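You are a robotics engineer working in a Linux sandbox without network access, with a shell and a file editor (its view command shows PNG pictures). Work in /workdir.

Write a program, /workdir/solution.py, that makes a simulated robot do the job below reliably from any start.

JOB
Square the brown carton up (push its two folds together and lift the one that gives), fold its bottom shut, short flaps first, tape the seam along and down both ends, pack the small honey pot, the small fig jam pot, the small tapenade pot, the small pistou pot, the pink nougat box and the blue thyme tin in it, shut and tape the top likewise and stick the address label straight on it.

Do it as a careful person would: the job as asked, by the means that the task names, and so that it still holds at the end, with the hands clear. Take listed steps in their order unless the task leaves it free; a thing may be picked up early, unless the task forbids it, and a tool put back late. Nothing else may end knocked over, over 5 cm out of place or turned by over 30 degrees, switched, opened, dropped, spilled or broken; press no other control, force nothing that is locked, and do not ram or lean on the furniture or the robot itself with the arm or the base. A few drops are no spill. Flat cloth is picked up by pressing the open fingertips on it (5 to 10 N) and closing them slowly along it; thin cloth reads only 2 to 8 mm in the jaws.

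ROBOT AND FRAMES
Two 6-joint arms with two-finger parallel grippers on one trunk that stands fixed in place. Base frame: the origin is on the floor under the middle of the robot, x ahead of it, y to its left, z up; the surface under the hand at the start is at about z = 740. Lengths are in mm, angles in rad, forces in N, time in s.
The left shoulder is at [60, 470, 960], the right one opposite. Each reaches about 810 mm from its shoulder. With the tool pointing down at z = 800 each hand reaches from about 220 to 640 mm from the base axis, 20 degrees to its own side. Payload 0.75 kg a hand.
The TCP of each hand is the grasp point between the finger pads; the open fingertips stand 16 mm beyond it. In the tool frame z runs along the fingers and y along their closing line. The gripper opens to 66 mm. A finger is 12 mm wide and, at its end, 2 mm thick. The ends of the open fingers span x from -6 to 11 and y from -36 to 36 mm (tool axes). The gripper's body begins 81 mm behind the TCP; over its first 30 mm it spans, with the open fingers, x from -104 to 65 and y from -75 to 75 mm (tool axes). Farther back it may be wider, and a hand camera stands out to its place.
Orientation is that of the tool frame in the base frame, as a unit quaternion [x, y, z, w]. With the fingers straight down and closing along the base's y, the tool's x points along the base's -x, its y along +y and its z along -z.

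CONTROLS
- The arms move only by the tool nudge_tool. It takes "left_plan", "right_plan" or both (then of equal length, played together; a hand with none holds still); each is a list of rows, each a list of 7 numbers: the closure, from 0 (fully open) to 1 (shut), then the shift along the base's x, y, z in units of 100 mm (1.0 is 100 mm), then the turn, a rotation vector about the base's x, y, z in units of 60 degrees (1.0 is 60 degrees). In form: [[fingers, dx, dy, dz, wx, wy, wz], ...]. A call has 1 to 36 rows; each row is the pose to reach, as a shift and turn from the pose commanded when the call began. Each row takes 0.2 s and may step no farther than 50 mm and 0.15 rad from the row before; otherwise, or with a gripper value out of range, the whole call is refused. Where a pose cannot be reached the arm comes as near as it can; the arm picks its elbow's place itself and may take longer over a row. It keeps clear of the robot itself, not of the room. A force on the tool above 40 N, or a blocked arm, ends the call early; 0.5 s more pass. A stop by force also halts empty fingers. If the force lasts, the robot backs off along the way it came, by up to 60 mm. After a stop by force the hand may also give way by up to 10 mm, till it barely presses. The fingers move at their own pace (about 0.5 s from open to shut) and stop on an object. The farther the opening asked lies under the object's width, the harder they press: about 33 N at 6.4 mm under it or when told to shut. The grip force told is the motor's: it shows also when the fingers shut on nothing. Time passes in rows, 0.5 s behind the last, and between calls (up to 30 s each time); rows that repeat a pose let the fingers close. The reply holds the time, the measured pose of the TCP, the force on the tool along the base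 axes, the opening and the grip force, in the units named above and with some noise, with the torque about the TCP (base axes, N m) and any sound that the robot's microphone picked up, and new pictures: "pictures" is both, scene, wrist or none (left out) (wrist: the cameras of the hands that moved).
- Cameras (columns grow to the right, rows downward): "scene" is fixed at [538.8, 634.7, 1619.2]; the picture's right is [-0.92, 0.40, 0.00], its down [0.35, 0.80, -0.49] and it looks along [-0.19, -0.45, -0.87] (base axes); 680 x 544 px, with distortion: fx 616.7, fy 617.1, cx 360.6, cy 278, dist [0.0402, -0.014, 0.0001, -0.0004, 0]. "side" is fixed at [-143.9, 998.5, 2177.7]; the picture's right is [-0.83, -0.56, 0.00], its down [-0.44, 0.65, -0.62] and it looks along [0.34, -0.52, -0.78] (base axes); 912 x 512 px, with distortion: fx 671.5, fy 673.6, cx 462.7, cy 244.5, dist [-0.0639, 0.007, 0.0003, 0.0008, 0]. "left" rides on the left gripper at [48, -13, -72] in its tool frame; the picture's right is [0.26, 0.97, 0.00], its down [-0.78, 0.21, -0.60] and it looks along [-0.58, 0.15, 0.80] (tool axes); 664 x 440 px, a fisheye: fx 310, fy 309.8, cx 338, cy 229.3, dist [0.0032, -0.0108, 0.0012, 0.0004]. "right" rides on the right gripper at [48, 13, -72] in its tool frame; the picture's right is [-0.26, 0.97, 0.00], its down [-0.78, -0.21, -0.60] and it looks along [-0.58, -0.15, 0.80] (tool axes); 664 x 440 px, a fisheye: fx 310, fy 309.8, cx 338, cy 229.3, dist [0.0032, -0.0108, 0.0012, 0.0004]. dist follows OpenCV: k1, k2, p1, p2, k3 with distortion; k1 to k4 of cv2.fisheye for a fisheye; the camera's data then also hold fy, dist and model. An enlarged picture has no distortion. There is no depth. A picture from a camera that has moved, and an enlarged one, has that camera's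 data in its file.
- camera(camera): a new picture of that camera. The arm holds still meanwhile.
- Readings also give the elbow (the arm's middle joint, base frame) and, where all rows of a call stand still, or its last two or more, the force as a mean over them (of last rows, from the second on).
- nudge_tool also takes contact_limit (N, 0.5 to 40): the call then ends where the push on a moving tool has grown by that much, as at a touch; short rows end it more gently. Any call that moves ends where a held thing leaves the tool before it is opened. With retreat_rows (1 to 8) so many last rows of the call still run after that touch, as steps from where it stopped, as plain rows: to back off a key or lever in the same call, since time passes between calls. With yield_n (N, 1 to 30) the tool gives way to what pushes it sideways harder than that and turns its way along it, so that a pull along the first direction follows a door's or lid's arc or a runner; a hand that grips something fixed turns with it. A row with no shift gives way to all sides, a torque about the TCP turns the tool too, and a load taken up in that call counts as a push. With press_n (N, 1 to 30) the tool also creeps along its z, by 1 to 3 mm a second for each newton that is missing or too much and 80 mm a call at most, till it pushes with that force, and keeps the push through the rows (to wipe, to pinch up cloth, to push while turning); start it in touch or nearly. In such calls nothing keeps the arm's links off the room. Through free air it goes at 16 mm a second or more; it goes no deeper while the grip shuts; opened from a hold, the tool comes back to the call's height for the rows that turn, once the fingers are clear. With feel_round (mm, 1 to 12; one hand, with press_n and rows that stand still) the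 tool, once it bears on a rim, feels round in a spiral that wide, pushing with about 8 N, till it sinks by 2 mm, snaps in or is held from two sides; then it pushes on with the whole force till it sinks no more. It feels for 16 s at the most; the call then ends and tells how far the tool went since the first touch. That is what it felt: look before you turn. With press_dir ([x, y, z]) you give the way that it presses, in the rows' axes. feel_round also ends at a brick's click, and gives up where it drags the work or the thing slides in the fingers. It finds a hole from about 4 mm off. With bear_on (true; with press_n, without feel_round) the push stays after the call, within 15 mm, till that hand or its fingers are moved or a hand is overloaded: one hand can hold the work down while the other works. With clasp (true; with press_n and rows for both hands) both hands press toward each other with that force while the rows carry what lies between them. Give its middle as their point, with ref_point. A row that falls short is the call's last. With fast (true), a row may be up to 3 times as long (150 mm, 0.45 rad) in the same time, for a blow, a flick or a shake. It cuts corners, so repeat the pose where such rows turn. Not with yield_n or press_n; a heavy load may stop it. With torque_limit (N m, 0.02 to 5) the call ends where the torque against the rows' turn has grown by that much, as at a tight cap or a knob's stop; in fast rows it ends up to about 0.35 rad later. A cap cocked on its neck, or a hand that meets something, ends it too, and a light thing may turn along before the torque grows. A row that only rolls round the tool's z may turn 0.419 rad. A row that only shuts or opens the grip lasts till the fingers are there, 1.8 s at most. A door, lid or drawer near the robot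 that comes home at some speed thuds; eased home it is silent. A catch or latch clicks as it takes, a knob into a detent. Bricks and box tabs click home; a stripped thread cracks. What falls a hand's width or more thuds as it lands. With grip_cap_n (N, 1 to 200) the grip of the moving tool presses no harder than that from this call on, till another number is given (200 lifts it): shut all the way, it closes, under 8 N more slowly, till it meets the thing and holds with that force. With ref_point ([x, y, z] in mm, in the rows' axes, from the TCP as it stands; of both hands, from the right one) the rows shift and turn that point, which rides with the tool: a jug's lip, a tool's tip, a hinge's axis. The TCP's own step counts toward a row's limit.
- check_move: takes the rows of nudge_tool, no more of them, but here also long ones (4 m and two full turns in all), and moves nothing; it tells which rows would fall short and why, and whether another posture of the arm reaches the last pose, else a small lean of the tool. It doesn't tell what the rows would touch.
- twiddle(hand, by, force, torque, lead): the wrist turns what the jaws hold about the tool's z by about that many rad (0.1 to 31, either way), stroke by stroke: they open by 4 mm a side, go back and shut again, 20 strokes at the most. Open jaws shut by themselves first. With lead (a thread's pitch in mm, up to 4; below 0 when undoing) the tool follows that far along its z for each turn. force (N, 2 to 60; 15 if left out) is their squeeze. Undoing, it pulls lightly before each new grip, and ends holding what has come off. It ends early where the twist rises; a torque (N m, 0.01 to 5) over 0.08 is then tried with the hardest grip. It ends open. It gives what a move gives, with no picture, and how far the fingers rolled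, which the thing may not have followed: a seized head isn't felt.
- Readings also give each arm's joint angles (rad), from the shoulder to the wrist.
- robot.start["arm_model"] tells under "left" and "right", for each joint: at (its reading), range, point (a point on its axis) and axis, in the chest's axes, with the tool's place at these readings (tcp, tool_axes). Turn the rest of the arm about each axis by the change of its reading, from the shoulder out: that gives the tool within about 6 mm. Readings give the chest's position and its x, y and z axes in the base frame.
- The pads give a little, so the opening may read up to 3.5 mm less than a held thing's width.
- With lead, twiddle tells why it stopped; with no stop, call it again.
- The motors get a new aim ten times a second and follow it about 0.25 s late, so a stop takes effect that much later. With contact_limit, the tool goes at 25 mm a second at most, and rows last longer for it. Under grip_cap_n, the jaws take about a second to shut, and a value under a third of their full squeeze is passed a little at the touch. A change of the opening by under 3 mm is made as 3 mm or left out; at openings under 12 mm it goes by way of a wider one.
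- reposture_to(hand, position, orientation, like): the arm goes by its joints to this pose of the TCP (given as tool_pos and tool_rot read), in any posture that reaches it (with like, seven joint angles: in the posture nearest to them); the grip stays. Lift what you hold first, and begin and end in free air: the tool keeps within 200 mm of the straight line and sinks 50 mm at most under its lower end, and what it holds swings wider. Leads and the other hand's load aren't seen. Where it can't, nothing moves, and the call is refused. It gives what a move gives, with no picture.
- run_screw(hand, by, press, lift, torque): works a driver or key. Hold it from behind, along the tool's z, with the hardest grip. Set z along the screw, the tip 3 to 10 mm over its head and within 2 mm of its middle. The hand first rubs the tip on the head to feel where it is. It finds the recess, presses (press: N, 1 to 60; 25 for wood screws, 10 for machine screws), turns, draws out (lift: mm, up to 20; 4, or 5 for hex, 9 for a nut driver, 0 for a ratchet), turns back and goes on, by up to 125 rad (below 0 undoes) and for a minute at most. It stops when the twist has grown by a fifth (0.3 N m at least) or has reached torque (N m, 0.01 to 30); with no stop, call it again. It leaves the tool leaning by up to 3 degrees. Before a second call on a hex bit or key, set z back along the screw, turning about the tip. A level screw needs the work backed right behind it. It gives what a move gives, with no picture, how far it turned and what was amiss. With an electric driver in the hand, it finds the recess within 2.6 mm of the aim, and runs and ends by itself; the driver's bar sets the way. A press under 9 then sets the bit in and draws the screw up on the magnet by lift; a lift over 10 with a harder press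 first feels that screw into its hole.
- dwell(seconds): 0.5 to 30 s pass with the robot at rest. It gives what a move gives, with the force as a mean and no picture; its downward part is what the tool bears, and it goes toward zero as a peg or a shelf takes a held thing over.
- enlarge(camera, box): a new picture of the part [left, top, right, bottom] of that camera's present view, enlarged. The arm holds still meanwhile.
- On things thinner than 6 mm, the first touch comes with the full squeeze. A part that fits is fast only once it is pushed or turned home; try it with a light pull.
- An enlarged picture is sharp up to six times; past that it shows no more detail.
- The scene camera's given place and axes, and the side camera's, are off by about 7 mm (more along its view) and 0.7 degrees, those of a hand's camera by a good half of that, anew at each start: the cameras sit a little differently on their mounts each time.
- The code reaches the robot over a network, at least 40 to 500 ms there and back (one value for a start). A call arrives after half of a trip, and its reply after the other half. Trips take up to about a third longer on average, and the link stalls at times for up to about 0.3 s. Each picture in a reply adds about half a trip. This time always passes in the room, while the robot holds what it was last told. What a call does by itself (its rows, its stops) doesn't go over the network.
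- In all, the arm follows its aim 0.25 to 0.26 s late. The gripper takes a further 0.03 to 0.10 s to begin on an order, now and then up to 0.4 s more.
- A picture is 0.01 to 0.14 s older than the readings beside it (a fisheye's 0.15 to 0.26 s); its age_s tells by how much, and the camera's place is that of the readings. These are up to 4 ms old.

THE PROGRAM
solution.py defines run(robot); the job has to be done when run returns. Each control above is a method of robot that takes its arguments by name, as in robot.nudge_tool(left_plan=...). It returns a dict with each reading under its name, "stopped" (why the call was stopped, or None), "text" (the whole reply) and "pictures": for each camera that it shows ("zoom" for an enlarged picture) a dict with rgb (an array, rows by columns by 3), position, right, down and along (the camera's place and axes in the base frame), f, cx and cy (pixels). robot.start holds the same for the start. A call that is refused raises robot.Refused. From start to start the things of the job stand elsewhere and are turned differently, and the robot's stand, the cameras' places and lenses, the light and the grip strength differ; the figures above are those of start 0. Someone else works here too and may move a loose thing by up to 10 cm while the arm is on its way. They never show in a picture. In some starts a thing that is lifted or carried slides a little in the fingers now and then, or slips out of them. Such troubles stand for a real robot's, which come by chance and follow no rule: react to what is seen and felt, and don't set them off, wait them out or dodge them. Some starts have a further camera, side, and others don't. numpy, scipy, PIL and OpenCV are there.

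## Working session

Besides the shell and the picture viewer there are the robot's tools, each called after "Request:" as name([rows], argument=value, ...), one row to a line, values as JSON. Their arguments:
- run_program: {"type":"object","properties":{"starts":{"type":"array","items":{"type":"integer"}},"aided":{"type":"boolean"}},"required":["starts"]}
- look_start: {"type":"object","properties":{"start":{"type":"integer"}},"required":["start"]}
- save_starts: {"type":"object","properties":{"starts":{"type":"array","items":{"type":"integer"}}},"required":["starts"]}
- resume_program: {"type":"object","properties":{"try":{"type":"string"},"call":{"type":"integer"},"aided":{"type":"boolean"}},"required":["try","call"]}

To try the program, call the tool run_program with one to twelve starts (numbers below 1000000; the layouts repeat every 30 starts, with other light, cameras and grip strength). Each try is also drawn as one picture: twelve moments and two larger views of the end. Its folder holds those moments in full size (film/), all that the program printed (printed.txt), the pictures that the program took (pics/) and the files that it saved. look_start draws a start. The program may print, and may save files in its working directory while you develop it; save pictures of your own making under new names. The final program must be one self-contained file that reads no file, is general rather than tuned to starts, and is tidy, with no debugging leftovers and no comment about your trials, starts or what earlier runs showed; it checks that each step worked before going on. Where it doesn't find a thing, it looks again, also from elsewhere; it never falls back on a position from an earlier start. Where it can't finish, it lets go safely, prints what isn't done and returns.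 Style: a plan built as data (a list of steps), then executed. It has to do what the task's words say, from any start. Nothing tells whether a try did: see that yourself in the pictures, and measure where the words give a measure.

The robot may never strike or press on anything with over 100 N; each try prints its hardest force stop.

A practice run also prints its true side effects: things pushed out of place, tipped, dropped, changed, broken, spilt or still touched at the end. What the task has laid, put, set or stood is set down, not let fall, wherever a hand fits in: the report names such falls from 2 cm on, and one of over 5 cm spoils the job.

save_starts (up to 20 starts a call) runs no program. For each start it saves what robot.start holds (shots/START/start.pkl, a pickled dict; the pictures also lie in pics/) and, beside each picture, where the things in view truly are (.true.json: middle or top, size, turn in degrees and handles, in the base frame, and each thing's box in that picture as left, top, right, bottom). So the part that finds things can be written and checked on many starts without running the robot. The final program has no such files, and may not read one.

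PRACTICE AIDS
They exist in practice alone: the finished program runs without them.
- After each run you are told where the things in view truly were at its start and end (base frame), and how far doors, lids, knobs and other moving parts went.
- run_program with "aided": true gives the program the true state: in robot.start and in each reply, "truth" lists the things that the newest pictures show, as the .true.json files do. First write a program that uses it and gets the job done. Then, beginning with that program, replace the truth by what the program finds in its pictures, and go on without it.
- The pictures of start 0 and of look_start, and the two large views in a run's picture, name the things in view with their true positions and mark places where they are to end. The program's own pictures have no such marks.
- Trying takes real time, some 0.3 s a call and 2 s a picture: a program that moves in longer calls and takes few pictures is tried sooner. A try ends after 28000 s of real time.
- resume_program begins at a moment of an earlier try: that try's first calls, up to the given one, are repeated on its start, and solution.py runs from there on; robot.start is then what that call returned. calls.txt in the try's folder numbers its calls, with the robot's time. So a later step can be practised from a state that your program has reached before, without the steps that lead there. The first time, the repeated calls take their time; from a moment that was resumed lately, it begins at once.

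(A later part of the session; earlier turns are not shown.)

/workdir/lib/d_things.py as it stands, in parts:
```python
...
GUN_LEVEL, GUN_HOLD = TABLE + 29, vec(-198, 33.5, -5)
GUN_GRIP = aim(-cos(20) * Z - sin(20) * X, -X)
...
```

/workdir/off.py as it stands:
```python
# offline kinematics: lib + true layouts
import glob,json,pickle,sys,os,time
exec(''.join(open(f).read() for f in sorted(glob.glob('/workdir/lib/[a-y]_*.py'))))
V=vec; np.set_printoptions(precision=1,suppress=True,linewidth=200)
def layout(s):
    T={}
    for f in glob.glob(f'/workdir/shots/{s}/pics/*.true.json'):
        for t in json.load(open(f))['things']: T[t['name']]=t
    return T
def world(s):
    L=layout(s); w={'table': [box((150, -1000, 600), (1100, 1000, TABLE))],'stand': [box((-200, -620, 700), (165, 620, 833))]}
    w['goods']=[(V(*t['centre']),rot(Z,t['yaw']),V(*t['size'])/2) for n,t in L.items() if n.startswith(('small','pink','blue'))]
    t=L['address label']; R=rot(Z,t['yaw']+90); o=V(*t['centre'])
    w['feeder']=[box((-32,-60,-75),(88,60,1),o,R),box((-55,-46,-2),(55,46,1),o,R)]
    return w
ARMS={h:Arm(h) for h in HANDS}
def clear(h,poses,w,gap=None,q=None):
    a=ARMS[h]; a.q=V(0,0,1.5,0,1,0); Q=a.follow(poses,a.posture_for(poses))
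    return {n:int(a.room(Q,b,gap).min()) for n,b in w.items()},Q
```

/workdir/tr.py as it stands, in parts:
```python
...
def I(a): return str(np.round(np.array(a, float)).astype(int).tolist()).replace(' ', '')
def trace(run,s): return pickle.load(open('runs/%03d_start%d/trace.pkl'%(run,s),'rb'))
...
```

```bash
cd /workdir; cat lib/h_plan.py lib/z_dev.py mk3.sh tr.py dry3.py; cat exp/h3.py
```

```text
# ---------------------------------------------------------------- the plan

def both(*row):
    return {'left': row, 'right': row}


PLAN = [
    ('find the flat carton', 'calibrate', {}),
    ('find the goods, the tape gun and the label', 'survey', {}),
    ('slide the flat carton clear', 'slide_flat', {}),
    ('square the carton up', 'square', {}),
    ('stand it on its top', 'tip', dict(place=vec(410, 30), axes=rot(Z, 90), contact=(0, -40, 0))),
    ('fold the short bottom flaps', 'fold_short', dict(most=128, tilts=both(45, 45, 38, 16), lean=both(0, 0, 0, 0), aside=both(0, 0, 0, 0))),
    ('turn the seam away from the robot', 'swing', dict(place=vec(402, -48))),
    ('fold the long bottom flaps', 'fold_long', dict(tilt=75, most=82, eye=1)),
    ('take the tape gun', 'take_gun', {}),
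    ('tape the bottom', 'tape', dict(pitch=38)),
    ('put the tape gun back', 'put_gun', {}),
    ('turn to the top', 'other_end', {}),
    ('lay the carton on its end wall', 'tip', dict(place=vec(390, 0), axes=rot(Y, 90), contact=(-40, 0, -15))),
    ('stand it on its bottom', 'tip', dict(place=vec(392, 28), axes=EYE3, contact=(-45, 0, 30))),
    ('push it toward the goods', 'shove', dict(hand='right', place=vec(398, 75))),
    ('pack the honey pot', 'pack', dict(name='honey pot', spot=(65, -31), grips=[(342, 21, -8)])),
    ('pack the fig jam pot', 'pack', dict(name='fig jam pot', spot=(65, 31), grips=[(30, 24, 4)])),
    ('pack the tapenade pot', 'pack', dict(name='tapenade pot', spot=(7, -33), grips=[(150, -18, 12)])),
    ('pack the pistou pot', 'pack', dict(name='pistou pot', spot=(7, 33), grips=[(210, -18, -12)])),
    ('pack the nougat box', 'pack', dict(name='nougat box', spot=(-62, -27), grips=[(180, 9, 12), (0, -30, -10)])),
    ('pack the thyme tin', 'pack', dict(name='thyme tin', spot=(-62, 27), grips=[(180, 9, -12), (0, -30, 10)])),
    ('fold the short top flaps', 'fold_short', dict(most=112, tilts={'left': (0, 6, 8, 8), 'right': (35, 37, 36, 32)},
                                                    lean={'left': (25, 18, 7, 7), 'right': (20, 15, 7, 7)},
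                                                    aside={'left': (20, 10, -7, -7), 'right': (-20, -10, -7, -7)})),
    ('push the carton toward the tape gun', 'shove', dict(hand='left', place=vec(398, -28))),
    ('fold the long top flaps', 'fold_long', dict(tilt=60, most=61, eye=-1)),
    ('take the tape gun', 'take_gun', {}),
    ('tape the top', 'tape', dict(pitch=42)),
    ('put the tape gun back', 'put_gun', {}),
    ('stick the label on', 'stick_label', {}),
    ('take the hands away', 'park', {}),
]

import pickle, time, traceback
np.set_printoptions(precision=1, suppress=True, linewidth=200)
V = vec
LOOKS = dict(carton=(125, 50, 400))
def I(a): return str(np.round(np.array(a, float)).astype(int).tolist()).replace(' ', '')
class Dev(Job):
    def __init__(s, robot):
        s.n = 0; s.log = {}; s.metas = {}; s.top = False; s.gauge = np.zeros(3); s.step = 0; s.known = {}; s.tag = ''; s.trace = []
        Job.__init__(s, robot); s.note({})
        if STATE:
            arms = STATE.pop('arms'); s.__dict__.update(STATE)
            for h in HANDS: s.arms[h].__dict__.update(arms[h])
            s.note({})
    def note(s, r):
        Job.note(s, r); T = s.last.get('truth') or []
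        s.now = {t['name']: t for t in (T['things'] if isinstance(T, dict) else T)}; s.known.update(s.now)
    def call(s, name, **k):
        r = Job.call(s, name, **k); s.n += 1
        extra = [l for l in r['text'].split('\n') if l and not l.startswith(('stops so far', 'stopped in', 'clock', 'left_', 'right_', 'chest', 'left joints', 'right joints'))]
        s.trace.append(dict(n=s.n, step=s.step, name=name, t=s.last['clock'], extra=extra, truth=s.now, lag={h: s.lag(h) for h in HANDS}, pose={h: a.pose() for h, a in s.arms.items()}, gap={h: a.gap for h, a in s.arms.items()}, force={h: s.last[h + '_ft_force'] for h in HANDS}))
        if r['stopped']: print(f'   #{s.n} STOPPED', r['stopped'][:110])
        return r
    def save(s):
        s.log[s.n] = pickle.dumps({**{k: v for k, v in s.__dict__.items() if k not in ('robot', 'last', 'log', 'metas', 'trace', 'arms', 'carton', 'now')}, 'carton': s.carton and s.carton.__dict__, 'arms': {h: a.__dict__ for h, a in s.arms.items()}})
        if not DRY: pickle.dump(s.log, open('states.pkl', 'wb')); pickle.dump(s.metas, open('metas.pkl', 'wb')); pickle.dump(s.trace, open('trace.pkl', 'wb'))
    def view(s, hand):
        s.call('dwell', seconds=.5); pic = s.call('camera', camera=hand)['pictures'][hand]
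        s.metas[s.n] = dict(h=hand, tag=s.tag, step=s.step, pic={k: v for k, v in pic.items() if k != 'rgb'}, truth=s.now, gauge=s.gauge, top=s.top, flat=s.flat, gun=s.gun, label=s.label, goods=dict(s.goods),
                            carton=s.carton and dict(s.carton.__dict__), **{k: {h: getattr(a, k) for h, a in s.arms.items()} for k in ('q', 'gap', 'errors', 'cargo', 'grip')})
        return None if DRY else View(s.arms[hand], s.arms[OTHER[hand]], pic)
    def watch(s, rows):
        if not DRY: return
        Qs = {h: s.arms[h].follow(rows[h], s.arms[h].q) for h in rows}
        for h, Q in Qs.items():
            a = s.arms[h]; gap = 66 * (1 - rows[h][-1][2]) if not len(a.cargo) else 30; w = {}
            if ((Q < LIMITS[:, 0] + .03) | (Q > LIMITS[:, 1] - .03)).any() or abs(Q[:, 4]).min() < .25 or Q[:, 2].min() < .72 or abs(np.diff(Q, axis=0, prepend=a.q[None])).max() > .5: NEAR.append((s.step, h[0], 'LIMIT', int(np.degrees(min(np.minimum(Q - LIMITS[:, 0], LIMITS[:, 1] - Q).min(), abs(Q[:, 4]).min() - .25, Q[:, 2].min() - .72))), s.n, I(np.degrees(Q[[0, -1]]))))
            for name, bs in s.things.items():
                if name not in SKIP and name != PLAN[s.step][2].get('name') and (name, PLAN[s.step][1]) != ('gun', 'take_gun'):
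                    d = a.room(Q, bs, gap).min()
                    if d < 5: NEAR.append((s.step, h[0], name, round(d), s.n, ''))
            o = OTHER[h]; d = min(a.room(Q[k:k + 1], s.arms[o].boxes(Qs[o][k] if o in Qs else None), gap).min() for k in range(0, len(Q), 2))
            if d < 12 and PLAN[s.step][1] != 'tape': NEAR.append((s.step, h[0], 'arm', round(d), s.n, ''))
    # ---- truth in the calibrated frame
    def point(s, p): return rot(Z, s.gauge[2]) @ V(*p) + V(*s.gauge[:2], 0)
    def place(s, name, turn=0, off=(0, 0, 0)):
        t = s.known[name]; a = t['yaw'] + turn + s.gauge[2]; return V(*(s.point(t['centre']) + rot(Z, a) @ off)[:2], a)
    def true_carton(s, k):
        ends = ('top', 'bottom') if s.top else ('bottom', 'top'); W = dict(left='front', right='back', far='right' if s.top else 'left', near='left' if s.top else 'right'); T = s.now
        def make(x): return k.but(k.middle[:2] + x[:2], rot(Z, x[2]) @ k.axes, x[3])
        def res(x):
            c = make(x); r = [x / 1000]
            for n, w in W.items():
                t = T.get('brown carton' + (f' {w} wall' if w != 'front' else ''))
                if t: r.append(c.wall(n)[0] - s.point(t['centre']))
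                for e, end in zip((1, -1), ends):
                    t = T.get(f'brown carton {w} {end} flap')
                    if t: r.append(c.flap(n, 0, e)[0] - s.point(t['pivot']))
            return np.concatenate(r)
        o = least_squares(res, np.zeros(4)); c = make(o.x)
        return c.but(**{n: T[f'brown carton {w} {ends[0]} flap']['now'] for n, w in W.items() if f'brown carton {w} {ends[0]} flap' in T}), o.x, abs(o.fun).max(), len(o.fun) // 3 - 1
    def calibrate(s):
        if DRY:
            s.things['unknown'] = []; s.flat = s.place('brown carton', 90); s.things['carton'] = flat_boxes(s.flat); return
        s.tag = 'cal'; Job.calibrate(s); t = s.place('brown carton', 90); s.gauge[2] = s.flat[2] - t[2]; s.gauge[:2] = s.flat[:2] - s.point(V(*t[:2], 0))[:2]; print('  gauge', s.flat - t)
    def survey(s):
        s.tag = 'survey'
        s.look('right', V(470, -350, 780), 180, 70, 330); s.look('left', V(430, 400, 770), 180, 70, 330)
        if DRY and 'red tape gun' not in s.known: s.known['red tape gun'] = dict(centre=V(*s.known['address label']['centre']) + (-52 - 40 * (SN % 3 - 1), -141, 0), yaw=0)
        s.label = s.place('address label', 90); s.gun = s.place('red tape gun', 0, (141.5, -50.5, 0))
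        for n in GOODS: s.goods[n] = s.true_good(n); s.things[n] = [good_box(n, s.goods[n])]
        (x, y), (a, b), t = cv2.minAreaRect(np.array([p[:2] for p in s.goods.values()], np.float32))
        s.things.update(feeder=feeder_boxes(s.label), gun=gun_boxes(s.gun), board=[box((-a / 2 - 45, -b / 2 - 45, 0), (a / 2 + 45, b / 2 + 45, 8), *frame((x, y, t)))]); del s.things['unknown']
    def true_good(s, n):
        name = [m for m in s.known if n in m][0]; t = s.known[name]; return s.place(name, 90 * (t['size'][0] < t['size'][1]))
    def see_flat(s):
        s.tag = 'flat'; o, A = frame(s.flat); s.look('right', o - 95 * A[:, 1], 150, 58, 300)
        if not DRY: p = s.place('brown carton', 90); print('  flat', I(p), 'off', p - s.flat); s.flat = p
        s.things['carton'] = flat_boxes(s.flat); return s.flat
    def see_carton(s, hand):
        s.tag = 'carton'; s.look(hand, s.carton.middle + 20 * Z, *LOOKS['carton'])
        if not DRY:
            c, x, r, n = s.true_carton(s.carton); print('  carton off', I(x), 'flaps', I(list(c.flaps.values())), f'res {r:.0f}/{n}' if r > 3 or n < 3 else ''); s.expect(c)
            if r > 15: raise Trouble('carton is not as expected')
        return s.carton
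    def see_gun(s):
        s.tag = 'gun'; o, A = frame(s.gun, GUN_LEVEL); s.look('right', o + A @ V(-140, 40, 0), 150, 65, 270)
        if not DRY: p = s.place('red tape gun', 0, (141.5, -50.5, 0)); print('  gun off', I(p - s.gun), s.known['red tape gun']['tilt']); s.gun = p
        s.things['gun'] = gun_boxes(s.gun)
    def see_good(s, n):
        s.tag = 'good ' + n; s.look('left', V(*s.goods[n][:2], 780), 170, 70, 250)
        if not DRY: s.goods[n] = s.true_good(n)
        return s.goods[n]
    def check_packed(s, n):
        s.tag = 'packed ' + n; s.view('left')
        if not DRY: t = s.known[[m for m in s.known if n in m][0]]; print('  in', I((s.point(t['centre']) - s.carton.middle) @ s.carton.axes), t['yaw'], t['tilt'])
    def see_tape(s):
        s.tag = 'tape'; s.look('left', s.carton.at(-50, 0, RIM), 150, 40, 300)
        if not DRY:
            print('  heard', s.heard, I(list(s.true_carton(s.carton)[0].flaps.values())))
            for n, t in s.now.items():
                if 'tape' in n and 'tapen' not in n and 'gun' not in n: print('  ', t)
    def see_label(s):
        s.tag = 'label'; s.look('right', V(*s.label[:2], LABEL_TOP), 160, 60, 220)
        if not DRY: s.label = s.place('address label', 90)
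        return s.label
    def check_label_held(s): s.tag = 'label held'; s.view('right'); del s.things['feeder'][1:]
    def check_label(s):
        s.tag = 'label stuck'; s.look('left', s.carton.at(0, 0, RIM), 130, 60, 280)
        if not DRY: t = s.known['address label']; print('  label', I((s.point(t['centre']) - s.carton.at(0, 0, RIM)) @ s.carton.axes), t['yaw'] + s.gauge[2] - heading(s.carton.axes[:, 0]), t['tilt'], t.get('foot_top_z'))
    def other_end(s): Job.other_end(s); s.top = True
    def park(s): Job.park(s, *HANDS)
NEAR = []; SKIP = ('carton', 'table')
def run(robot):
    g = Dev(robot)
    if isinstance(g.carton, dict): k = Carton((0, 0), EYE3); k.__dict__.update(g.carton); g.carton = k
    try:
        for g.step in range(g.step, min(LAST + 1, len(PLAN))):
            title, method, args = PLAN[g.step]; g.save(); print(f'[{g.step}] #{g.n} {g.last["clock"]:.0f}s', method); g.heard = ''
            getattr(g, method)(**args)
        g.step += 1; print(f'[end] #{g.n} {g.last["clock"]:.0f}s')
    except Trouble as e:
        print('DRY TROUBLE' if DRY else 'TROUBLE', g.step, g.n, e, [f.name for f in traceback.extract_tb(e.__traceback__)][1:]); g.n += .5
    finally: g.save()
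#!/bin/bash
# mk3.sh LAST [run call start] : dev build into solution.py (extra overrides from exp/over.py)
cd /workdir; cat lib/[a-y]_*.py lib/z_dev.py > solution.py
python3 - "$1" "$2" "$3" "$4" >> solution.py <<'P'
import sys,pickle,glob
print('DRY=False; LAST=%s'%sys.argv[1])
if not sys.argv[2]: print('STATE=None')
else:
    d=glob.glob('runs/%03d_start%s'%(int(sys.argv[2]),sys.argv[4]))[0]
    print('STATE=pickle.loads(%r)'%pickle.load(open(d+'/states.pkl','rb'))[int(sys.argv[3])])
P
[ -f exp/over.py ] && cat exp/over.py >> solution.py
true
# tr.py RUN START first last : per-call trace
from off import *
def I(a): return str(np.round(np.array(a, float)).astype(int).tolist()).replace(' ', '')
def trace(run,s): return pickle.load(open('runs/%03d_start%d/trace.pkl'%(run,s),'rb'))
def show(run,s,a,b,extra=None):
    for c in trace(run,s):
        if a<=c['n']<=b and c['name']=='nudge_tool':
            T=c['truth']; k=T.get('brown carton',{}); w=[T[n]['now'] for n in('brown carton left wall','brown carton right wall') if n in T]+[180-T[n]['now'] for n in('brown carton back wall',) if n in T]
            fl=' '.join(sorted(n.split()[3][0].upper()+n.split()[2][0]+'=%.0f'%t['now'] for n,t in T.items() if 'flap' in n and abs(t['now'])>1.5))
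            print(c['n'],*[I(c['lag'][h]) for h in HANDS],I(k.get('centre',[])),k.get('yaw'),k.get('tilt'),'w%.0f'%w[0] if w else '',fl,*[e[:40] for e in c['extra']],extra(c) if extra else '')
if __name__=='__main__':
    for s in sys.argv[2].split(','): print('start',s); show(int(sys.argv[1]),int(s),int(sys.argv[3]),int(sys.argv[4]))
# dry run of solution.py on a kinematic mock: dry3.py starts... ; summary of near misses
import os,sys,pickle,io,contextlib,glob,json,time
from multiprocessing import Pool
src=open('/workdir/solution.py').read(); os.makedirs('/tmp/dry',exist_ok=True); os.chdir('/tmp/dry')
def one(SN):
    s0=pickle.load(open(f'/workdir/shots/{SN%30}/start.pkl','rb')); LAY={t['name']:t for f in glob.glob(f'/workdir/shots/{SN%30}/pics/*.true.json') for t in json.load(open(f))['things']}
    G={'SN':SN}; exec(compile(src,'/workdir/solution.py','exec'),G); G['DRY']=True; globals().update({k:v for k,v in G.items() if not k.startswith('__')})
    class Mock:
        Refused=ValueError
        def __init__(m):
            m.start=dict(s0); S=STATE or {}; m.start['truth']=list((S.get('known') or LAY).values()); m.t=0; m.a={h:Arm(h) for h in HANDS}
            if S: m.c={h:S['arms'][h]['command'] for h in HANDS}; near={h:S['arms'][h]['q'] for h in HANDS}
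            else: m.c={h:(V(*s0[h+'_tool_pos']),Rotation.from_quat(s0[h+'_tool_rot']).as_matrix()) for h in HANDS}; near={h:V(0,0,0,0,1,0) for h in HANDS}
            m.q={h:m.a[h].read_joints(*m.c[h],near[h]) for h in HANDS}; m.g={h:66 for h in HANDS}; m.start.update(m.r()); m.dev=None
        def r(m,**k):
            o={'stopped':None,'text':'','clock':m.t,'truth':m.start['truth'],'pictures':{**s0['pictures'],'zoom':s0['pictures']['scene']}}
            d=getattr(m,'dev',None)
            for h in HANDS:
                q=2*m.q[h]-(d.arms[h].lead(m.q[h],d.arms[h].push) if d else m.a[h].lead(m.q[h])); p,R=m.a[h].read_pose(q); gap=m.g[h]
                if d and gap<1:
                    _,me,ar=PLAN[d.step]
                    if me=='pack': gap=GOODS[ar['name']][1]-2
                    if h=='right' and me in('take_gun','tape','put_gun'): gap=22
                o.update({h+'_tool_pos':p,h+'_tool_rot':Rotation.from_matrix(R).as_quat(),h+'_joint angles':np.insert(q,2,0),h+'_ft_force':[0,0,0],h+'_ft_torque':[0,0,0],h+'_finger_gap':gap,h+'_grasp_force':0})
            return o
        def nudge_tool(m,**k):
            m.dev=sys._getframe(1).f_locals['self']
            for h in HANDS:
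                if h+'_plan' in k:
                    p,R=m.c[h]
                    for w in k[h+'_plan']:
                        c=(p+100*V(*w[1:4]),expm(np.radians(60)*V(*w[4:]))@R)
                        if norm(c[0]-m.c[h][0])>50 or norm(logm(c[1]@m.c[h][1].T))>.15: print('DRY REFUSED row too long',h,c[0])
                        m.c[h]=c; m.q[h]=m.a[h].read_joints(*m.c[h],m.q[h]); m.g[h]=66*(1-w[0])
            m.t+=.9+.2*len(k.get('left_plan') or k['right_plan']); return m.r()
        def reposture_to(m,hand,position,orientation,like):
            m.dev=sys._getframe(1).f_locals['self']
            m.c[hand]=(V(*position),Rotation.from_quat(orientation).as_matrix()); m.q[hand]=m.a[hand].read_joints(*m.c[hand],np.delete(like,2)); m.t+=2.5; return m.r()
        def __getattr__(m,n):
            if n=='dev': raise AttributeError
            return lambda **k:m.r()
    b=io.StringIO(); t=time.time()
    try:
        with contextlib.redirect_stdout(b): M=Mock(); run(M)
    except Exception:
        import traceback; b.write('DRY '+traceback.format_exc()[-700:].replace('\n','\nDRY '))
    return SN,[l[4:200] for l in b.getvalue().split('\n') if l.startswith('DRY')],G['NEAR'],M.t,time.time()-t
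if __name__=='__main__':
    S=[int(a) for a in sys.argv[1:]] or range(30); W={}
    with Pool(2) as p: R=p.map(one,S,1)
    pickle.dump(R,open('/tmp/dry/out.pkl','wb'))
    print('sim %.0f s, cpu %.0f s'%(R[0][3],R[0][4]))
    for s,lines,near,_,_ in R:
        for l in lines: print(s,l)
        for step,h,name,d,n,more in near: w=W.setdefault((step,h,name),{}); w[s]=min(w.get(s,(99,)),(d,n,more))
    for k in sorted(W):
        w=sorted(W[k].items(),key=lambda x:x[1]); print(*k,len(w),' '.join(f'{s}:{d[0]}' for s,d in w[:5]),'#%d'%w[0][1][1],w[0][1][2])
def mark(g,k,**f): k.flaps.update(f); g.things['carton']=k.boxes()
def top_short(g,k):
    def H(h,a,off=3,s=65):
        name='far' if h=='left' else 'near'; o,A=k.flap(name,a); out=k.flap(name,0)[1][:,2]; side=k.axes[:,1]*SIDE[h]
        t=np.interp(a,[0,60,112],[0,8,8] if h=='left' else [35,38,32]); lean=np.interp(a,[0,45,80],[25,18,7] if h=='left' else [20,15,7]); e=np.interp(a,[0,45,80],[20,10,-7] if h=='left' else [-20,-10,-7])
        up=cos(t)*(cos(lean)*Z+sin(lean)*side)+sin(t)*out
        return tip_at(o+s*A[:,1]+off*A[:,2]+e*side,aim(-up,-out),1,(9 if a<t+45 else 4,0,16))
    B=lambda *a:{h:H(h,*a) for h in HANDS}; W=lambda A,*o:{h:[H(h,a,*o) for a in A] for h in HANDS}
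    for h in HANDS: g.go(**{h:(None,None,1)}); g.travel(h,H(h,0,14,105 if h=='left' else 80),*W((0,60,112))[h])
    g.things.pop('carton')
    g.go(**B(0,14),step=10); g.P()
    for A in((0,15,30),(45,60,75),(90,100),(112,)): g.go(**W(A),step=8,hold=1); g.P()
    g.go(**W((100,90,75,60,48)),step=10); g.P(); g.go(**B(40,25,85)); mark(g,k,far=58,near=58); g.P()
def long_flaps(g,k,tilt,most,flip):
    c=k.at(0,0,RIM); Q=k.axes; P=g.P
    H=lambda z,y=-22: tip_at(c+Q@V(0,y-max(0,z-65)*.5,z),Q@rot(X,max(0,z-50)*.3)@aim(-Z,-Y),0)
    g.go(right=(None,None,0)); g.travel('right',H(120),H(0)); g.go(right=[H(90),H(65)]); g.go(right=H(-10),step=10); P(); mark(g,k,far=96,near=96)
    R0=aim(sin(tilt)*X-cos(tilt)*Z,flip*Z)
    def Rp(h,a,back=0,grip=1):
        o,A=k.flap(h,a); R=Q@rot(X,a*SIDE[h])@R0; return tip_at(o+70*A[:,1]-78*Q[:,0]-back*R[:,2],R,grip,(3.5,0,16))
    g.travel('left',Rp('left',0,65),*[Rp('left',a) for a in(0,40,most)])
    g.go(left=[Rp('left',0,55,.5),Rp('left',0,0,.5)]); g.go(left=Rp('left',0),hold=2); print('gap',g.arms['left'].gap)
    g.go(left=[Rp('left',a) for a in np.linspace(0,most,6)[1:]],step=10); P(); rest=.58*(most-9)
    g.go(left=[Rp('left',a) for a in(most-15,rest)],step=10); g.go(left=Rp('left',rest,0,.6),hold=2); mark(g,k,left=rest); g.go(left=Rp('left',rest,65,.6)); P()
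    L=lambda y,z,x=-10: tip_at(c+Q@V(x,y,z),Q@aim(-sin(60)*Y-cos(60)*Z,Z),0)
    g.travel('left',L(130,110),L(60,70),L(-15,0))
    g.go(right=[H(5),H(65),H(90),H(120)]); P()
    g.travel('right',Rp('right',0,65),*[Rp('right',a) for a in(0,40,most)])
    g.go(right=[Rp('right',0,55,.5),Rp('right',0,0,.5)]); g.go(right=Rp('right',0),hold=2); print('gap',g.arms['right'].gap)
    g.go(right=[Rp('right',a) for a in np.linspace(0,most,6)[1:]],step=10); P(); mark(g,k,right=most); z=FLAP*cos(most)
    g.go(left=[L(85,100,15),L(55,z+32,15)]); P()
    g.go(left=[L(20,z+18,15),L(-25,z+12,15)],step=10); P()
    g.go(left=L(-25,z-4,15),step=8); P()
    g.go(right=Rp('right',most,0,.85),hold=2); g.go(right=[Rp('right',most,38,.85),(Rp('right',most,38)[0]+V(-8,-25,50),None)]); P()
    for z in (0,-10): g.go(left=L(-15,z,15),step=5,hold=1); P()
    mark(g,k,left=90,right=90,far=90,near=90)

GRIP=aim(-cos(20)*Z-sin(20)*X,-X); GUN_HOLD=V(-198,33.5,-5); GO=V(581.5,-450.5,769)
held=lambda o,G,grip=None:(o+G@GUN_HOLD,G@GRIP,grip)
def GW(th,ph,yaw,dz=0,dy=0,dx=-10):
    G=rot(Z,yaw)@rot(Y,ph)@rot(X,th); z=740-(GUN_RIM@G.T)[:,2].min()+dz
    return held(V(GO[0]+dx,GO[1]+dy,z),G)
ROLL=[(0,0,0),(8,3,0),(16,6,0),(30,10,-3),(45,15,-6),(60,22,-10),(70,30,-14)]
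def take_gun(g):
    p,R,_=held(GO,EYE3); g.travel('right',(p+90*Z,R),(p,R)); g.things.pop('gun')
    g.go(right=[(p+50*Z,R,.3),(p,R,.3)],step=15); g.go(right=(p,R,1),hold=3)
    a=g.arms['right']; a.cargo=(np.vstack([box_skin(b) for b in GUN_BOXES])-GUN_HOLD)@GRIP
    g.go(right=[GW(*r) for r in ROLL[1:]],step=10,turn=4); a.load=(.4,GRIP.T@V(85,15,-3))
    g.go(right=GW(75,35,-14,100),step=10,hold=2)
def put_gun(g):
    a=g.arms['right']
    g.go(right=[GW(85,40,-5,200,200),GW(75,35,-14,100),GW(70,30,-14,25)],step=15)
    g.go(right=GW(70,30,-14),step=6); a.load=None
    g.go(right=[GW(*r) for r in ROLL[-2::-1]],step=10,turn=4)
    g.go(right=(None,None,.3),hold=2); a.cargo=np.zeros((0,3)); g.shift('right',90*Z)
    g.things['gun']=[(GO+c_,R_,h_) for c_,R_,h_ in GUN_BOXES]
def tape(g,k,near=38,down=50,dy=-6):
    TOP=RIM+2; END=LONG+2; c=k.at(0,0,RIM); P=g.P
    def T(x,z,ph,fx=0,fz=0,slid=0):
        G=k.axes@rot(Y,ph)@rot(X,90); r=-G@(GUN_HOLD-slid*X); F=k.axes@V(fx,0,fz); M=np.cross(r,F)/1000
        t=(M+np.cross(G@V(85,15,0),3.9*Z)/1000)@G[:,2]; th=4*t
        return k.at(x,dy,z)-r,G@rot(Z,th)@GRIP,None,np.r_[F,M]
    RL=aim(-sin(60)*Y-cos(60)*Z,Z)
    L=lambda y,z,x=-10,f=0,fx=0: (*tip_at(c+V(x,y,z),RL,0),V(fx,0,-f,0,0,0))
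    g.go(left=[L(-15,3,15,2),L(-15,3,-10,2),L(-15,3,-10,18,2)],step=8); g.P()
    g.go(right=[T(END+40,TOP+40,70),T(END+22,TOP-45,100)],step=20,turn=4)
    g.go(right=[T(END+12,TOP-45,100),T(END+12,TOP-45,100,-6)],step=5,turn=3)
    for z in(-25,-5): g.go(right=T(END+12,TOP+z,100,-6),step=5)
    g.go(right=[T(END-2,TOP-5,100),T(END-10,TOP+22,100)],step=5,turn=3); P()
    g.go(right=[T(END-14,TOP+12,100),T(END-16,TOP+12,100,0,-8)],step=4)
    g.go(right=T(60,TOP+12,100,-1,-8),step=6)
    g.go(left=[L(-15,10),L(10,14),L(58,14,0),L(58,3,0,14)],step=8); g.P()
    g.go(right=T(-93,TOP+12,100,-1,-8),step=8)
    g.go(right=[T(-93,TOP+13,100),T(-93,TOP+14,70),T(-93,TOP+14,near)],step=10,turn=5,left=L(58,3,0,20,-2))
    g.go(right=[T(-112,TOP+14,near),T(-125,TOP+3,near),T(-125,TOP-10,near)],step=5)
    g.go(right=[T(-119,TOP-10,near),T(-119,TOP-10,near,6)],step=5,turn=3)
    for z in(-30,-down): g.go(right=T(-119,TOP+z,near,6),step=5)
    for x,ph,f in ((-119,48,4),(-121,56,4),(-124,64,4)): g.go(right=T(x,TOP-down,ph,f),step=8,turn=4)
    g.go(right=[T(-150,TOP-down+5,64),T(-170,TOP+40,64)],step=8,turn=4); P()
    g.go(left=[(None,None,0,NO_PUSH),L(100,55)])
```

```bash
cd /workdir
python3 tr.py 63 28 160 215; ls runs/063_start28 runs/063_start28/film; cat runs/063_start28/printed.txt | tail -30
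```

```text
start 28
162 [1,0,1] [-1,-2,-1] [395,41,881] -180.0 90 w88 Bf=90 Bl=90 Br=90 
163 [1,0,1] [-1,-1,0] [395,44,881] -180.0 90 w88 Bf=90 Bl=90 Br=90 
164 [1,0,1] [-1,1,1] [395,46,881] -180.0 90 w88 Bb=80 Bf=90 Bl=90 Br=90 
165 [2,0,4] [-1,1,1] [395,47,881] -180.0 90 w88 Bb=80 Bf=80 Bl=90 Br=90 
166 [1,-1,4] [-1,3,4] [395,48,881] -180.0 90 w88 Bb=80 Bf=79 Bl=90 Br=90 
167 [1,-1,4] [0,-2,-1] [395,48,881] -180.0 90 w88 Bb=80 Bf=79 Bl=90 Br=90 
168 [1,2,1] [0,-2,-1] [388,60,881] -179.0 90 w88 Bb=90 Bf=87 Bl=90 Br=90 
169 [1,2,1] [0,-3,-1] [388,60,881] -179.0 90 w88 Bb=90 Bf=87 Bl=90 Br=90 
176 [1,3,1] [2,0,3] [388,60,881] -179.0 90 w88 Bb=90 Bf=87 Bl=90 Br=90 
178 [1,3,1] [0,2,-2] [388,59,881] -179.0 90 w88 Bb=90 Bf=87 Bl=90 Br=90 
179 [1,3,1] [-1,1,-3] [388,59,881] -179.0 90 w88 Bb=90 Bf=87 Bl=90 Br=90 
180 [1,3,1] [-1,0,1] [388,59,881] -179.0 90 w88 Bb=90 Bf=87 Bl=90 Br=90 
181 [1,3,1] [-1,0,0] [388,59,881] -179.0 90 w88 Bb=90 Bf=87 Bl=90 Br=90 
182 [1,2,1] [-1,0,0] [388,59,881] -179.0 90 w88 Bb=90 Bf=87 Bl=90 Br=90 
183 [1,2,1] [-3,0,2] [388,59,881] -179.0 90 w88 Bb=90 Bf=87 Bl=90 Br=90 
184 [8,3,1] [-3,-1,3] [388,62,881] -179.0 90 w88 Bb=90 Bf=88 Bl=90 Br=90 
185 [8,3,1] [-3,0,1] [388,62,881] -179.0 90 w88 Bb=90 Bf=88 Bl=90 Br=90 
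186 [8,3,1] [1,-3,2] [388,63,881] -179.0 90 w88 Bb=90 Bf=88 Bl=90 Br=90 
187 [8,3,1] [-1,-5,3] [388,63,881] -179.0 90 w88 Bb=90 Bf=88 Bl=90 Br=90 
188 [8,3,1] [1,-7,2] [388,63,881] -179.0 90 w88 Bb=90 Bf=88 Bl=90 Br=90 
189 [8,4,1] [3,-9,4] [388,63,881] -179.0 90 w88 Bb=90 Bf=88 Bl=90 Br=90 
190 [8,4,1] [4,-8,0] [388,63,881] -179.0 90 w88 Bb=90 Bf=88 Bl=90 Br=90 heard: rip 
191 [8,4,1] [0,-1,2] [388,63,881] -179.0 90 w88 Bb=90 Bf=88 Bl=90 Br=90 
192 [8,4,1] [-1,-4,10] [388,63,881] -179.0 90 w88 Bb=90 Bf=88 Bl=90 Br=90 
193 [8,4,1] [2,-1,-8] [388,63,881] -179.0 90 w88 Bb=90 Bf=88 Bl=90 Br=90 
194 [8,4,1] [2,-2,-12] [388,63,881] -179.0 90 w88 Bb=90 Bf=88 Bl=90 Br=90 
195 [8,4,1] [4,-3,-12] [388,63,881] -179.0 90 w88 Bb=90 Bf=88 Bl=90 Br=90 
196 [8,4,1] [15,-11,-17] [388,63,881] -179.0 90 w88 Bb=90 Bf=88 Bl=90 Br=90 
197 [-5,-3,1] [2,0,-17] [353,135,881] 174.0 90 w88 Bb=90 Bf=88 Bl=90 Br=90 heard: snap 
198 [-11,-8,1] [32,-19,-13] [345,145,881] 164.0 90 w88 Bb=90 Bf=88 Bl=90 Br=90 
199 [-5,-4,0] [-1,-2,8] [336,150,881] 164.0 90 w88 Bb=90 Bf=87 Bl=90 Br=90 
200 [-4,-3,0] [-5,-1,14] [337,151,881] 164.0 90 w88 Bb=90 Bf=87 Bl=90 Br=90 
201 [-4,-3,0] [7,-1,9] [337,151,881] 164.0 90 w88 Bb=90 Bf=87 Bl=90 Br=90 
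202 [-4,-3,0] [11,-3,9] [337,151,881] 164.0 90 w88 Bb=90 Bf=87 Bl=90 Br=90 
203 [-4,-3,0] [11,-3,7] [337,151,881] 164.0 90 w88 Bb=90 Bf=87 Bl=90 Br=90 
204 [-4,-3,0] [12,-3,16] [337,151,881] 164.0 90 w88 Bb=90 Bf=87 Bl=90 Br=90 
205 [-4,-3,0] [19,-9,14] [337,151,881] 164.0 90 w88 Bb=90 Bf=87 Bl=90 Br=90 
206 [-4,-3,0] [-4,-3,11] [337,151,881] 164.0 90 w88 Bb=90 Bf=87 Bl=90 Br=90 
207 [3,1,4] [-5,-3,11] [329,165,881] 166.0 90 w88 Bb=53 Bf=53 Bl=89 Br=89 
213 [2,2,2] [2,-3,46] [] None None w89 Bb=53 Bf=53 Bl=89 Br=89 
214 [2,2,3] [-3,1,4] [] None None w89 Bb=53 Bf=53 Bl=89 Br=89 
215 [2,2,3] [-2,1,4] [] None None w89 Bb=53 Bf=53 Bl=89 Br=89 
runs/063_start28:
calls.txt
film
film.png
metas.pkl
pics
printed.txt
solution.py
states.pkl
trace.pkl

runs/063_start28/film:
00_0s.png
01_23s.png
02_45s.png
03_69s.png
04_94s.png
05_119s.png
06_144s.png
07_187s.png
08_235s.png
09_300s.png
10_357s.png
11_430s.png
[0] #0 0s calibrate
  gauge [ 2.1  2.  -0.1]
[1] #57 89s survey
[2] #63 94s slide_flat
  flat [352,35,27] off [0. 0. 0.]
  flat [386,86,0] off [ 1.2 -4.1 -0.1]
[3] #78 116s square
  carton off [3,-10,-1,10] flaps [0,0,0,0] 
[4] #98 165s tip
  carton off [-1,1,-2,-2] flaps [0,0,1,0] 
[5] #115 196s fold_short
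  carton off [-2,1,0,-1] flaps [66,65,1,0] 
[6] #128 223s swing
  carton off [-7,-4,0,2] flaps [66,65,0,0] 
[7] #139 242s fold_long
  carton off [-6,17,1,1] flaps [90,90,87,90] 
[8] #172 321s take_gun
  gun off [0,0,0] 0
[9] #183 341s tape
  heard  [89,89,53,53]
[10] #212 410s put_gun
[end] #218 430s
```

```bash
cd /workdir; cat > t17.py <<'E'
from tr import *
T=trace(63,28)
for c in T:
    if 182<=c['n']<=200:
        t=c['truth']; g=t.get('red tape gun'); p,R=c['pose']['right']
        roller=p+R@(GUN_GRIP.T@-GUN_HOLD)
        print(c['n'],'roller',I(roller),'tcp',I(p),'gap',c['gap']['right'],g and {k:v for k,v in g.items() if k not in('name','box')}, [ (n,v.get('centre'),v.get('size')) for n,v in t.items() if 'tape' in n and 'gun' not in n and 'tapen' not in n])
print(T[185]['truth'].keys())
E
python3 t17.py; cat off.py
```

```text
182 roller [500,-506,760] tcp [353,-450,884] gap 21.8 {'centre': [408.0, -462.0, 868.0], 'size': [307.0, 125.0, 58.0], 'yaw': -15.0, 'tilt': 72, 'foot_top_z': [731.0, 1006.0], 'handles': [[320.0, -446.0, 902.0]]} []
183 roller [502,-505,862] tcp [362,-456,999] gap 21.8 {'centre': [416.0, -469.0, 979.0], 'size': [307.0, 125.0, 58.0], 'yaw': -14.0, 'tilt': 78, 'foot_top_z': [836.0, 1122.0], 'handles': [[331.0, -453.0, 1018.0]]} []
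184 roller [502,-505,864] tcp [362,-456,1000] gap 21.8 {'centre': [416.0, -470.0, 980.0], 'size': [307.0, 125.0, 58.0], 'yaw': -13.0, 'tilt': 78, 'foot_top_z': [837.0, 1123.0], 'handles': [[331.0, -454.0, 1019.0]]} []
185 roller [518,-42,885] tcp [584,-34,1075] gap 21.8 {'centre': [586.0, -39.0, 1010.0], 'size': [307.0, 125.0, 58.0], 'yaw': 178.0, 'tilt': 91, 'foot_top_z': [848.0, 1172.0], 'handles': [[585.0, -40.0, 1105.0]]} []
186 roller [513,-43,886] tcp [578,-37,1075] gap 21.8 {'centre': [581.0, -41.0, 1011.0], 'size': [307.0, 125.0, 58.0], 'yaw': 177.0, 'tilt': 91, 'foot_top_z': [849.0, 1173.0], 'handles': [[579.0, -42.0, 1106.0]]} []
187 roller [484,-47,897] tcp [576,-39,1076] gap 23.6 {'centre': [580.0, -42.0, 1009.0], 'size': [307.0, 125.0, 58.0], 'yaw': 170.0, 'tilt': 92, 'foot_top_z': [847.0, 1172.0], 'handles': [[578.0, -44.0, 1104.0]]} []
188 roller [475,-49,897] tcp [567,-41,1075] gap 24.5 {'centre': [574.0, -43.0, 1008.0], 'size': [307.0, 125.0, 58.0], 'yaw': 163.0, 'tilt': 92, 'foot_top_z': [848.0, 1169.0], 'handles': [[568.0, -46.0, 1103.0]]} []
189 roller [468,-50,898] tcp [559,-43,1077] gap 25.2 {'centre': [569.0, -45.0, 1010.0], 'size': [307.0, 125.0, 58.0], 'yaw': 153.0, 'tilt': 92, 'foot_top_z': [851.0, 1169.0], 'handles': [[559.0, -48.0, 1105.0]]} []
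190 roller [462,-50,935] tcp [554,-43,1113] gap 25.8 {'centre': [565.0, -45.0, 1046.0], 'size': [307.0, 125.0, 58.0], 'yaw': 136.0, 'tilt': 92, 'foot_top_z': [889.0, 1204.0], 'handles': [[552.0, -48.0, 1141.0]]} []
191 roller [471,-42,925] tcp [536,-35,1115] gap 24.7 {'centre': [553.0, -37.0, 1049.0], 'size': [307.0, 125.0, 58.0], 'yaw': 46.0, 'tilt': 92, 'foot_top_z': [892.0, 1206.0], 'handles': [[532.0, -40.0, 1142.0]]} []
192 roller [487,-43,949] tcp [550,-38,1140] gap 22.8 {'centre': [561.0, -39.0, 1072.0], 'size': [307.0, 125.0, 58.0], 'yaw': 142.0, 'tilt': 92, 'foot_top_z': [914.0, 1229.0], 'handles': [[548.0, -43.0, 1166.0]]} []
193 roller [501,-45,928] tcp [551,-36,1122] gap 22.1 {'centre': [562.0, -39.0, 1054.0], 'size': [307.0, 125.0, 58.0], 'yaw': 159.0, 'tilt': 91, 'foot_top_z': [898.0, 1210.0], 'handles': [[548.0, -40.0, 1148.0]]} []
194 roller [499,-48,913] tcp [549,-36,1107] gap 22.3 {'centre': [562.0, -41.0, 1039.0], 'size': [307.0, 125.0, 58.0], 'yaw': 173.0, 'tilt': 90, 'foot_top_z': [884.0, 1194.0], 'handles': [[547.0, -40.0, 1133.0]]} []
195 roller [498,-49,899] tcp [548,-37,1093] gap 22.3 {'centre': [561.0, -42.0, 1025.0], 'size': [307.0, 125.0, 58.0], 'yaw': 178.0, 'tilt': 90, 'foot_top_z': [870.0, 1180.0], 'handles': [[546.0, -41.0, 1119.0]]} []
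196 roller [468,-56,881] tcp [524,-46,1073] gap 24.7 {'centre': [545.0, -47.0, 1006.0], 'size': [307.0, 125.0, 58.0], 'yaw': 28.0, 'tilt': 93, 'foot_top_z': [846.0, 1165.0], 'handles': [[519.0, -50.0, 1097.0]]} []
197 roller [453,-47,881] tcp [511,-34,1073] gap 21.9 {'centre': [518.0, -33.0, 1000.0], 'size': [307.0, 125.0, 58.0], 'yaw': 146.0, 'tilt': 94, 'foot_top_z': [840.0, 1161.0], 'handles': [[510.0, -39.0, 1095.0]]} []
198 roller [334,-64,884] tcp [388,-56,1077] gap 29.1 {'centre': [423.0, -58.0, 1008.0], 'size': [307.0, 125.0, 58.0], 'yaw': 8.0, 'tilt': 96, 'foot_top_z': [841.0, 1174.0], 'handles': [[381.0, -58.0, 1093.0]]} []
199 roller [335,-37,934] tcp [191,-40,1074] gap 23.0 {'centre': [264.0, -47.0, 1053.0], 'size': [307.0, 125.0, 58.0], 'yaw': -4.0, 'tilt': 90, 'foot_top_z': [924.0, 1182.0], 'handles': [[174.0, -41.0, 1083.0]]} []
200 roller [308,-34,920] tcp [160,-40,1056] gap 24.1 {'centre': [235.0, -47.0, 1042.0], 'size': [307.0, 125.0, 58.0], 'yaw': -4.0, 'tilt': 92, 'foot_top_z': [924.0, 1161.0], 'handles': [[143.0, -40.0, 1063.0]]} []
dict_keys(['brown carton', 'small honey pot', 'brown carton inside', 'small fig jam pot', 'small tapenade pot', 'small pistou pot', 'pink nougat box', 'blue thyme tin', 'address label', 'brown carton front bottom flap', 'brown carton back bottom flap', 'brown carton right bottom flap', 'brown carton left bottom flap', 'red tape gun', 'brown carton back wall', 'brown carton right wall'])
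# offline kinematics: lib + true layouts
import glob,json,pickle,sys,os,time
exec(''.join(open(f).read() for f in sorted(glob.glob('/workdir/lib/[a-y]_*.py'))))
V=vec; np.set_printoptions(precision=1,suppress=True,linewidth=200)
def layout(s):
    T={}
    for f in glob.glob(f'/workdir/shots/{s}/pics/*.true.json'):
        for t in json.load(open(f))['things']: T[t['name']]=t
    return T
def world(s):
    L=layout(s); w={'table': [box((150, -1000, 600), (1100, 1000, TABLE))],'stand': [box((-200, -620, 700), (165, 620, 833))]}
    w['goods']=[(V(*t['centre']),rot(Z,t['yaw']),V(*t['size'])/2) for n,t in L.items() if n.startswith(('small','pink','blue'))]
    t=L['address label']; R=rot(Z,t['yaw']+90); o=V(*t['centre'])
    w['feeder']=[box((-32,-60,-75),(88,60,1),o,R),box((-55,-46,-2),(55,46,1),o,R)]
    return w
ARMS={h:Arm(h) for h in HANDS}
def clear(h,poses,w,gap=None,q=None):
    a=ARMS[h]; a.q=V(0,0,1.5,0,1,0); Q=a.follow(poses,a.posture_for(poses))
    return {n:int(a.room(Q,b,gap).min()) for n,b in w.items()},Q
```

View /workdir/runs/063_start28/film/10_357s.png

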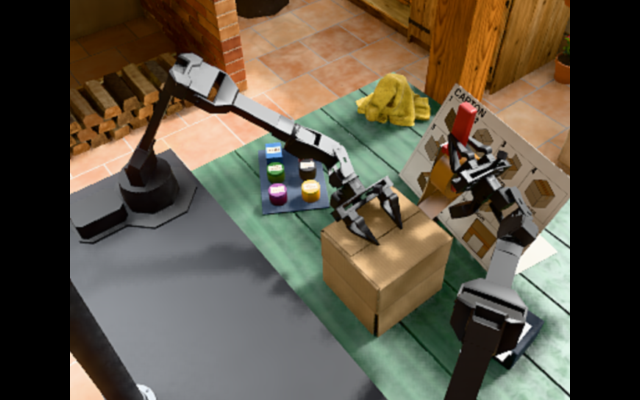

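```bash
cd /workdir; ls runs | tr '\n' ' '; for r in 046 047 048 049 050 058; do echo "== $r"; grep -h -i -E "tape|strip|snap|rip" runs/${r}_*/printed.txt | grep -v -i tapenade | cut -c1-260 | tail -14; done
```

```text
003_start0 004_start3 005_start3 006_start3 007_start3 008_start3 009_start3 010_start3 011_start3 012_start3 013_start3 014_start3 015_start3 016_start3 017_start3 018_start3 019_start3 019_start4 020_start3 021_start3 022_start3 023_start3 024_start3 025_start3 026_start3 027_start3 028_start3 029_start3 030_start3 031_start3 032_start3 033_start3 034_start3 035_start3 036_start3 037_start3 038_start3 039_start3 040_start3 041_start3 042_start3 043_start3 044_start3 045_start3 046_start3 047_start3 048_start3 049_start3 050_start3 051_start3 052_start3 053_start3 054_start3 055_start3 056_start3 057_start3 058_start3 059_start3 060_start3 061_start3 062_start15 062_start18 062_start28 062_start3 062_start6 062_start9 063_start10 063_start23 063_start28 063_start3 063_start5 063_start9 == 046
   #146 ['heard: rip']
   #150 ['heard: rip']
   #156 ['heard: rip, rip']
   #157 ['heard: rip']
   #158 ['heard: rip']
== 047
   #146 ['heard: rip']
   #150 ['heard: rip']
   #151 ['heard: rip']
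   #155 ['heard: rip, rip']
   #156 ['heard: rip']
   #158 ['heard: rip']
   #161 ['heard: rip']
== 048
   #148 ['heard: snap, rip']
   #151 ['heard: rip']
   #152 ['heard: rip']
   #153 ['heard: rip']
   #154 ['heard: rip']
   #156 ['heard: rip']
   #158 ['heard: rip']
   #161 ['heard: rip']
   #164 ['heard: rip']
   #166 ['heard: rip']
== 049
   #133 ['heard: rip']
   #135 ['heard: rip']
   #137 ['heard: rip']
   #139 ['heard: rip']
   #141 ['heard: rip']
   #143 ['heard: rip, rip']
   #144 ['heard: rip, rip']
   #145 ['heard: rip']
   #147 ['heard: rip']
   #148 ['heard: rip']
   #157 ['heard: snap']
== 050
   #132 ['heard: rip']
   #133 ['heard: rip']
   #134 ['heard: rip']
   #135 ['heard: rip']
   #137 ['heard: rip']
   #139 ['heard: rip, rip, rip']
   #142 ['heard: rip']
   #143 ['heard: rip']
   #146 ['heard: snap']
== 058
   #345 ['heard: rip']
   #350 ['heard: rip']
   #352 ['heard: rip, rip, rip']
   #355 ['heard: rip']
   #356 ['heard: rip']
   #358 ['heard: rip']
   #361 ['heard: rip']
   #365 ['heard: snap']
SAVED taped 370
```

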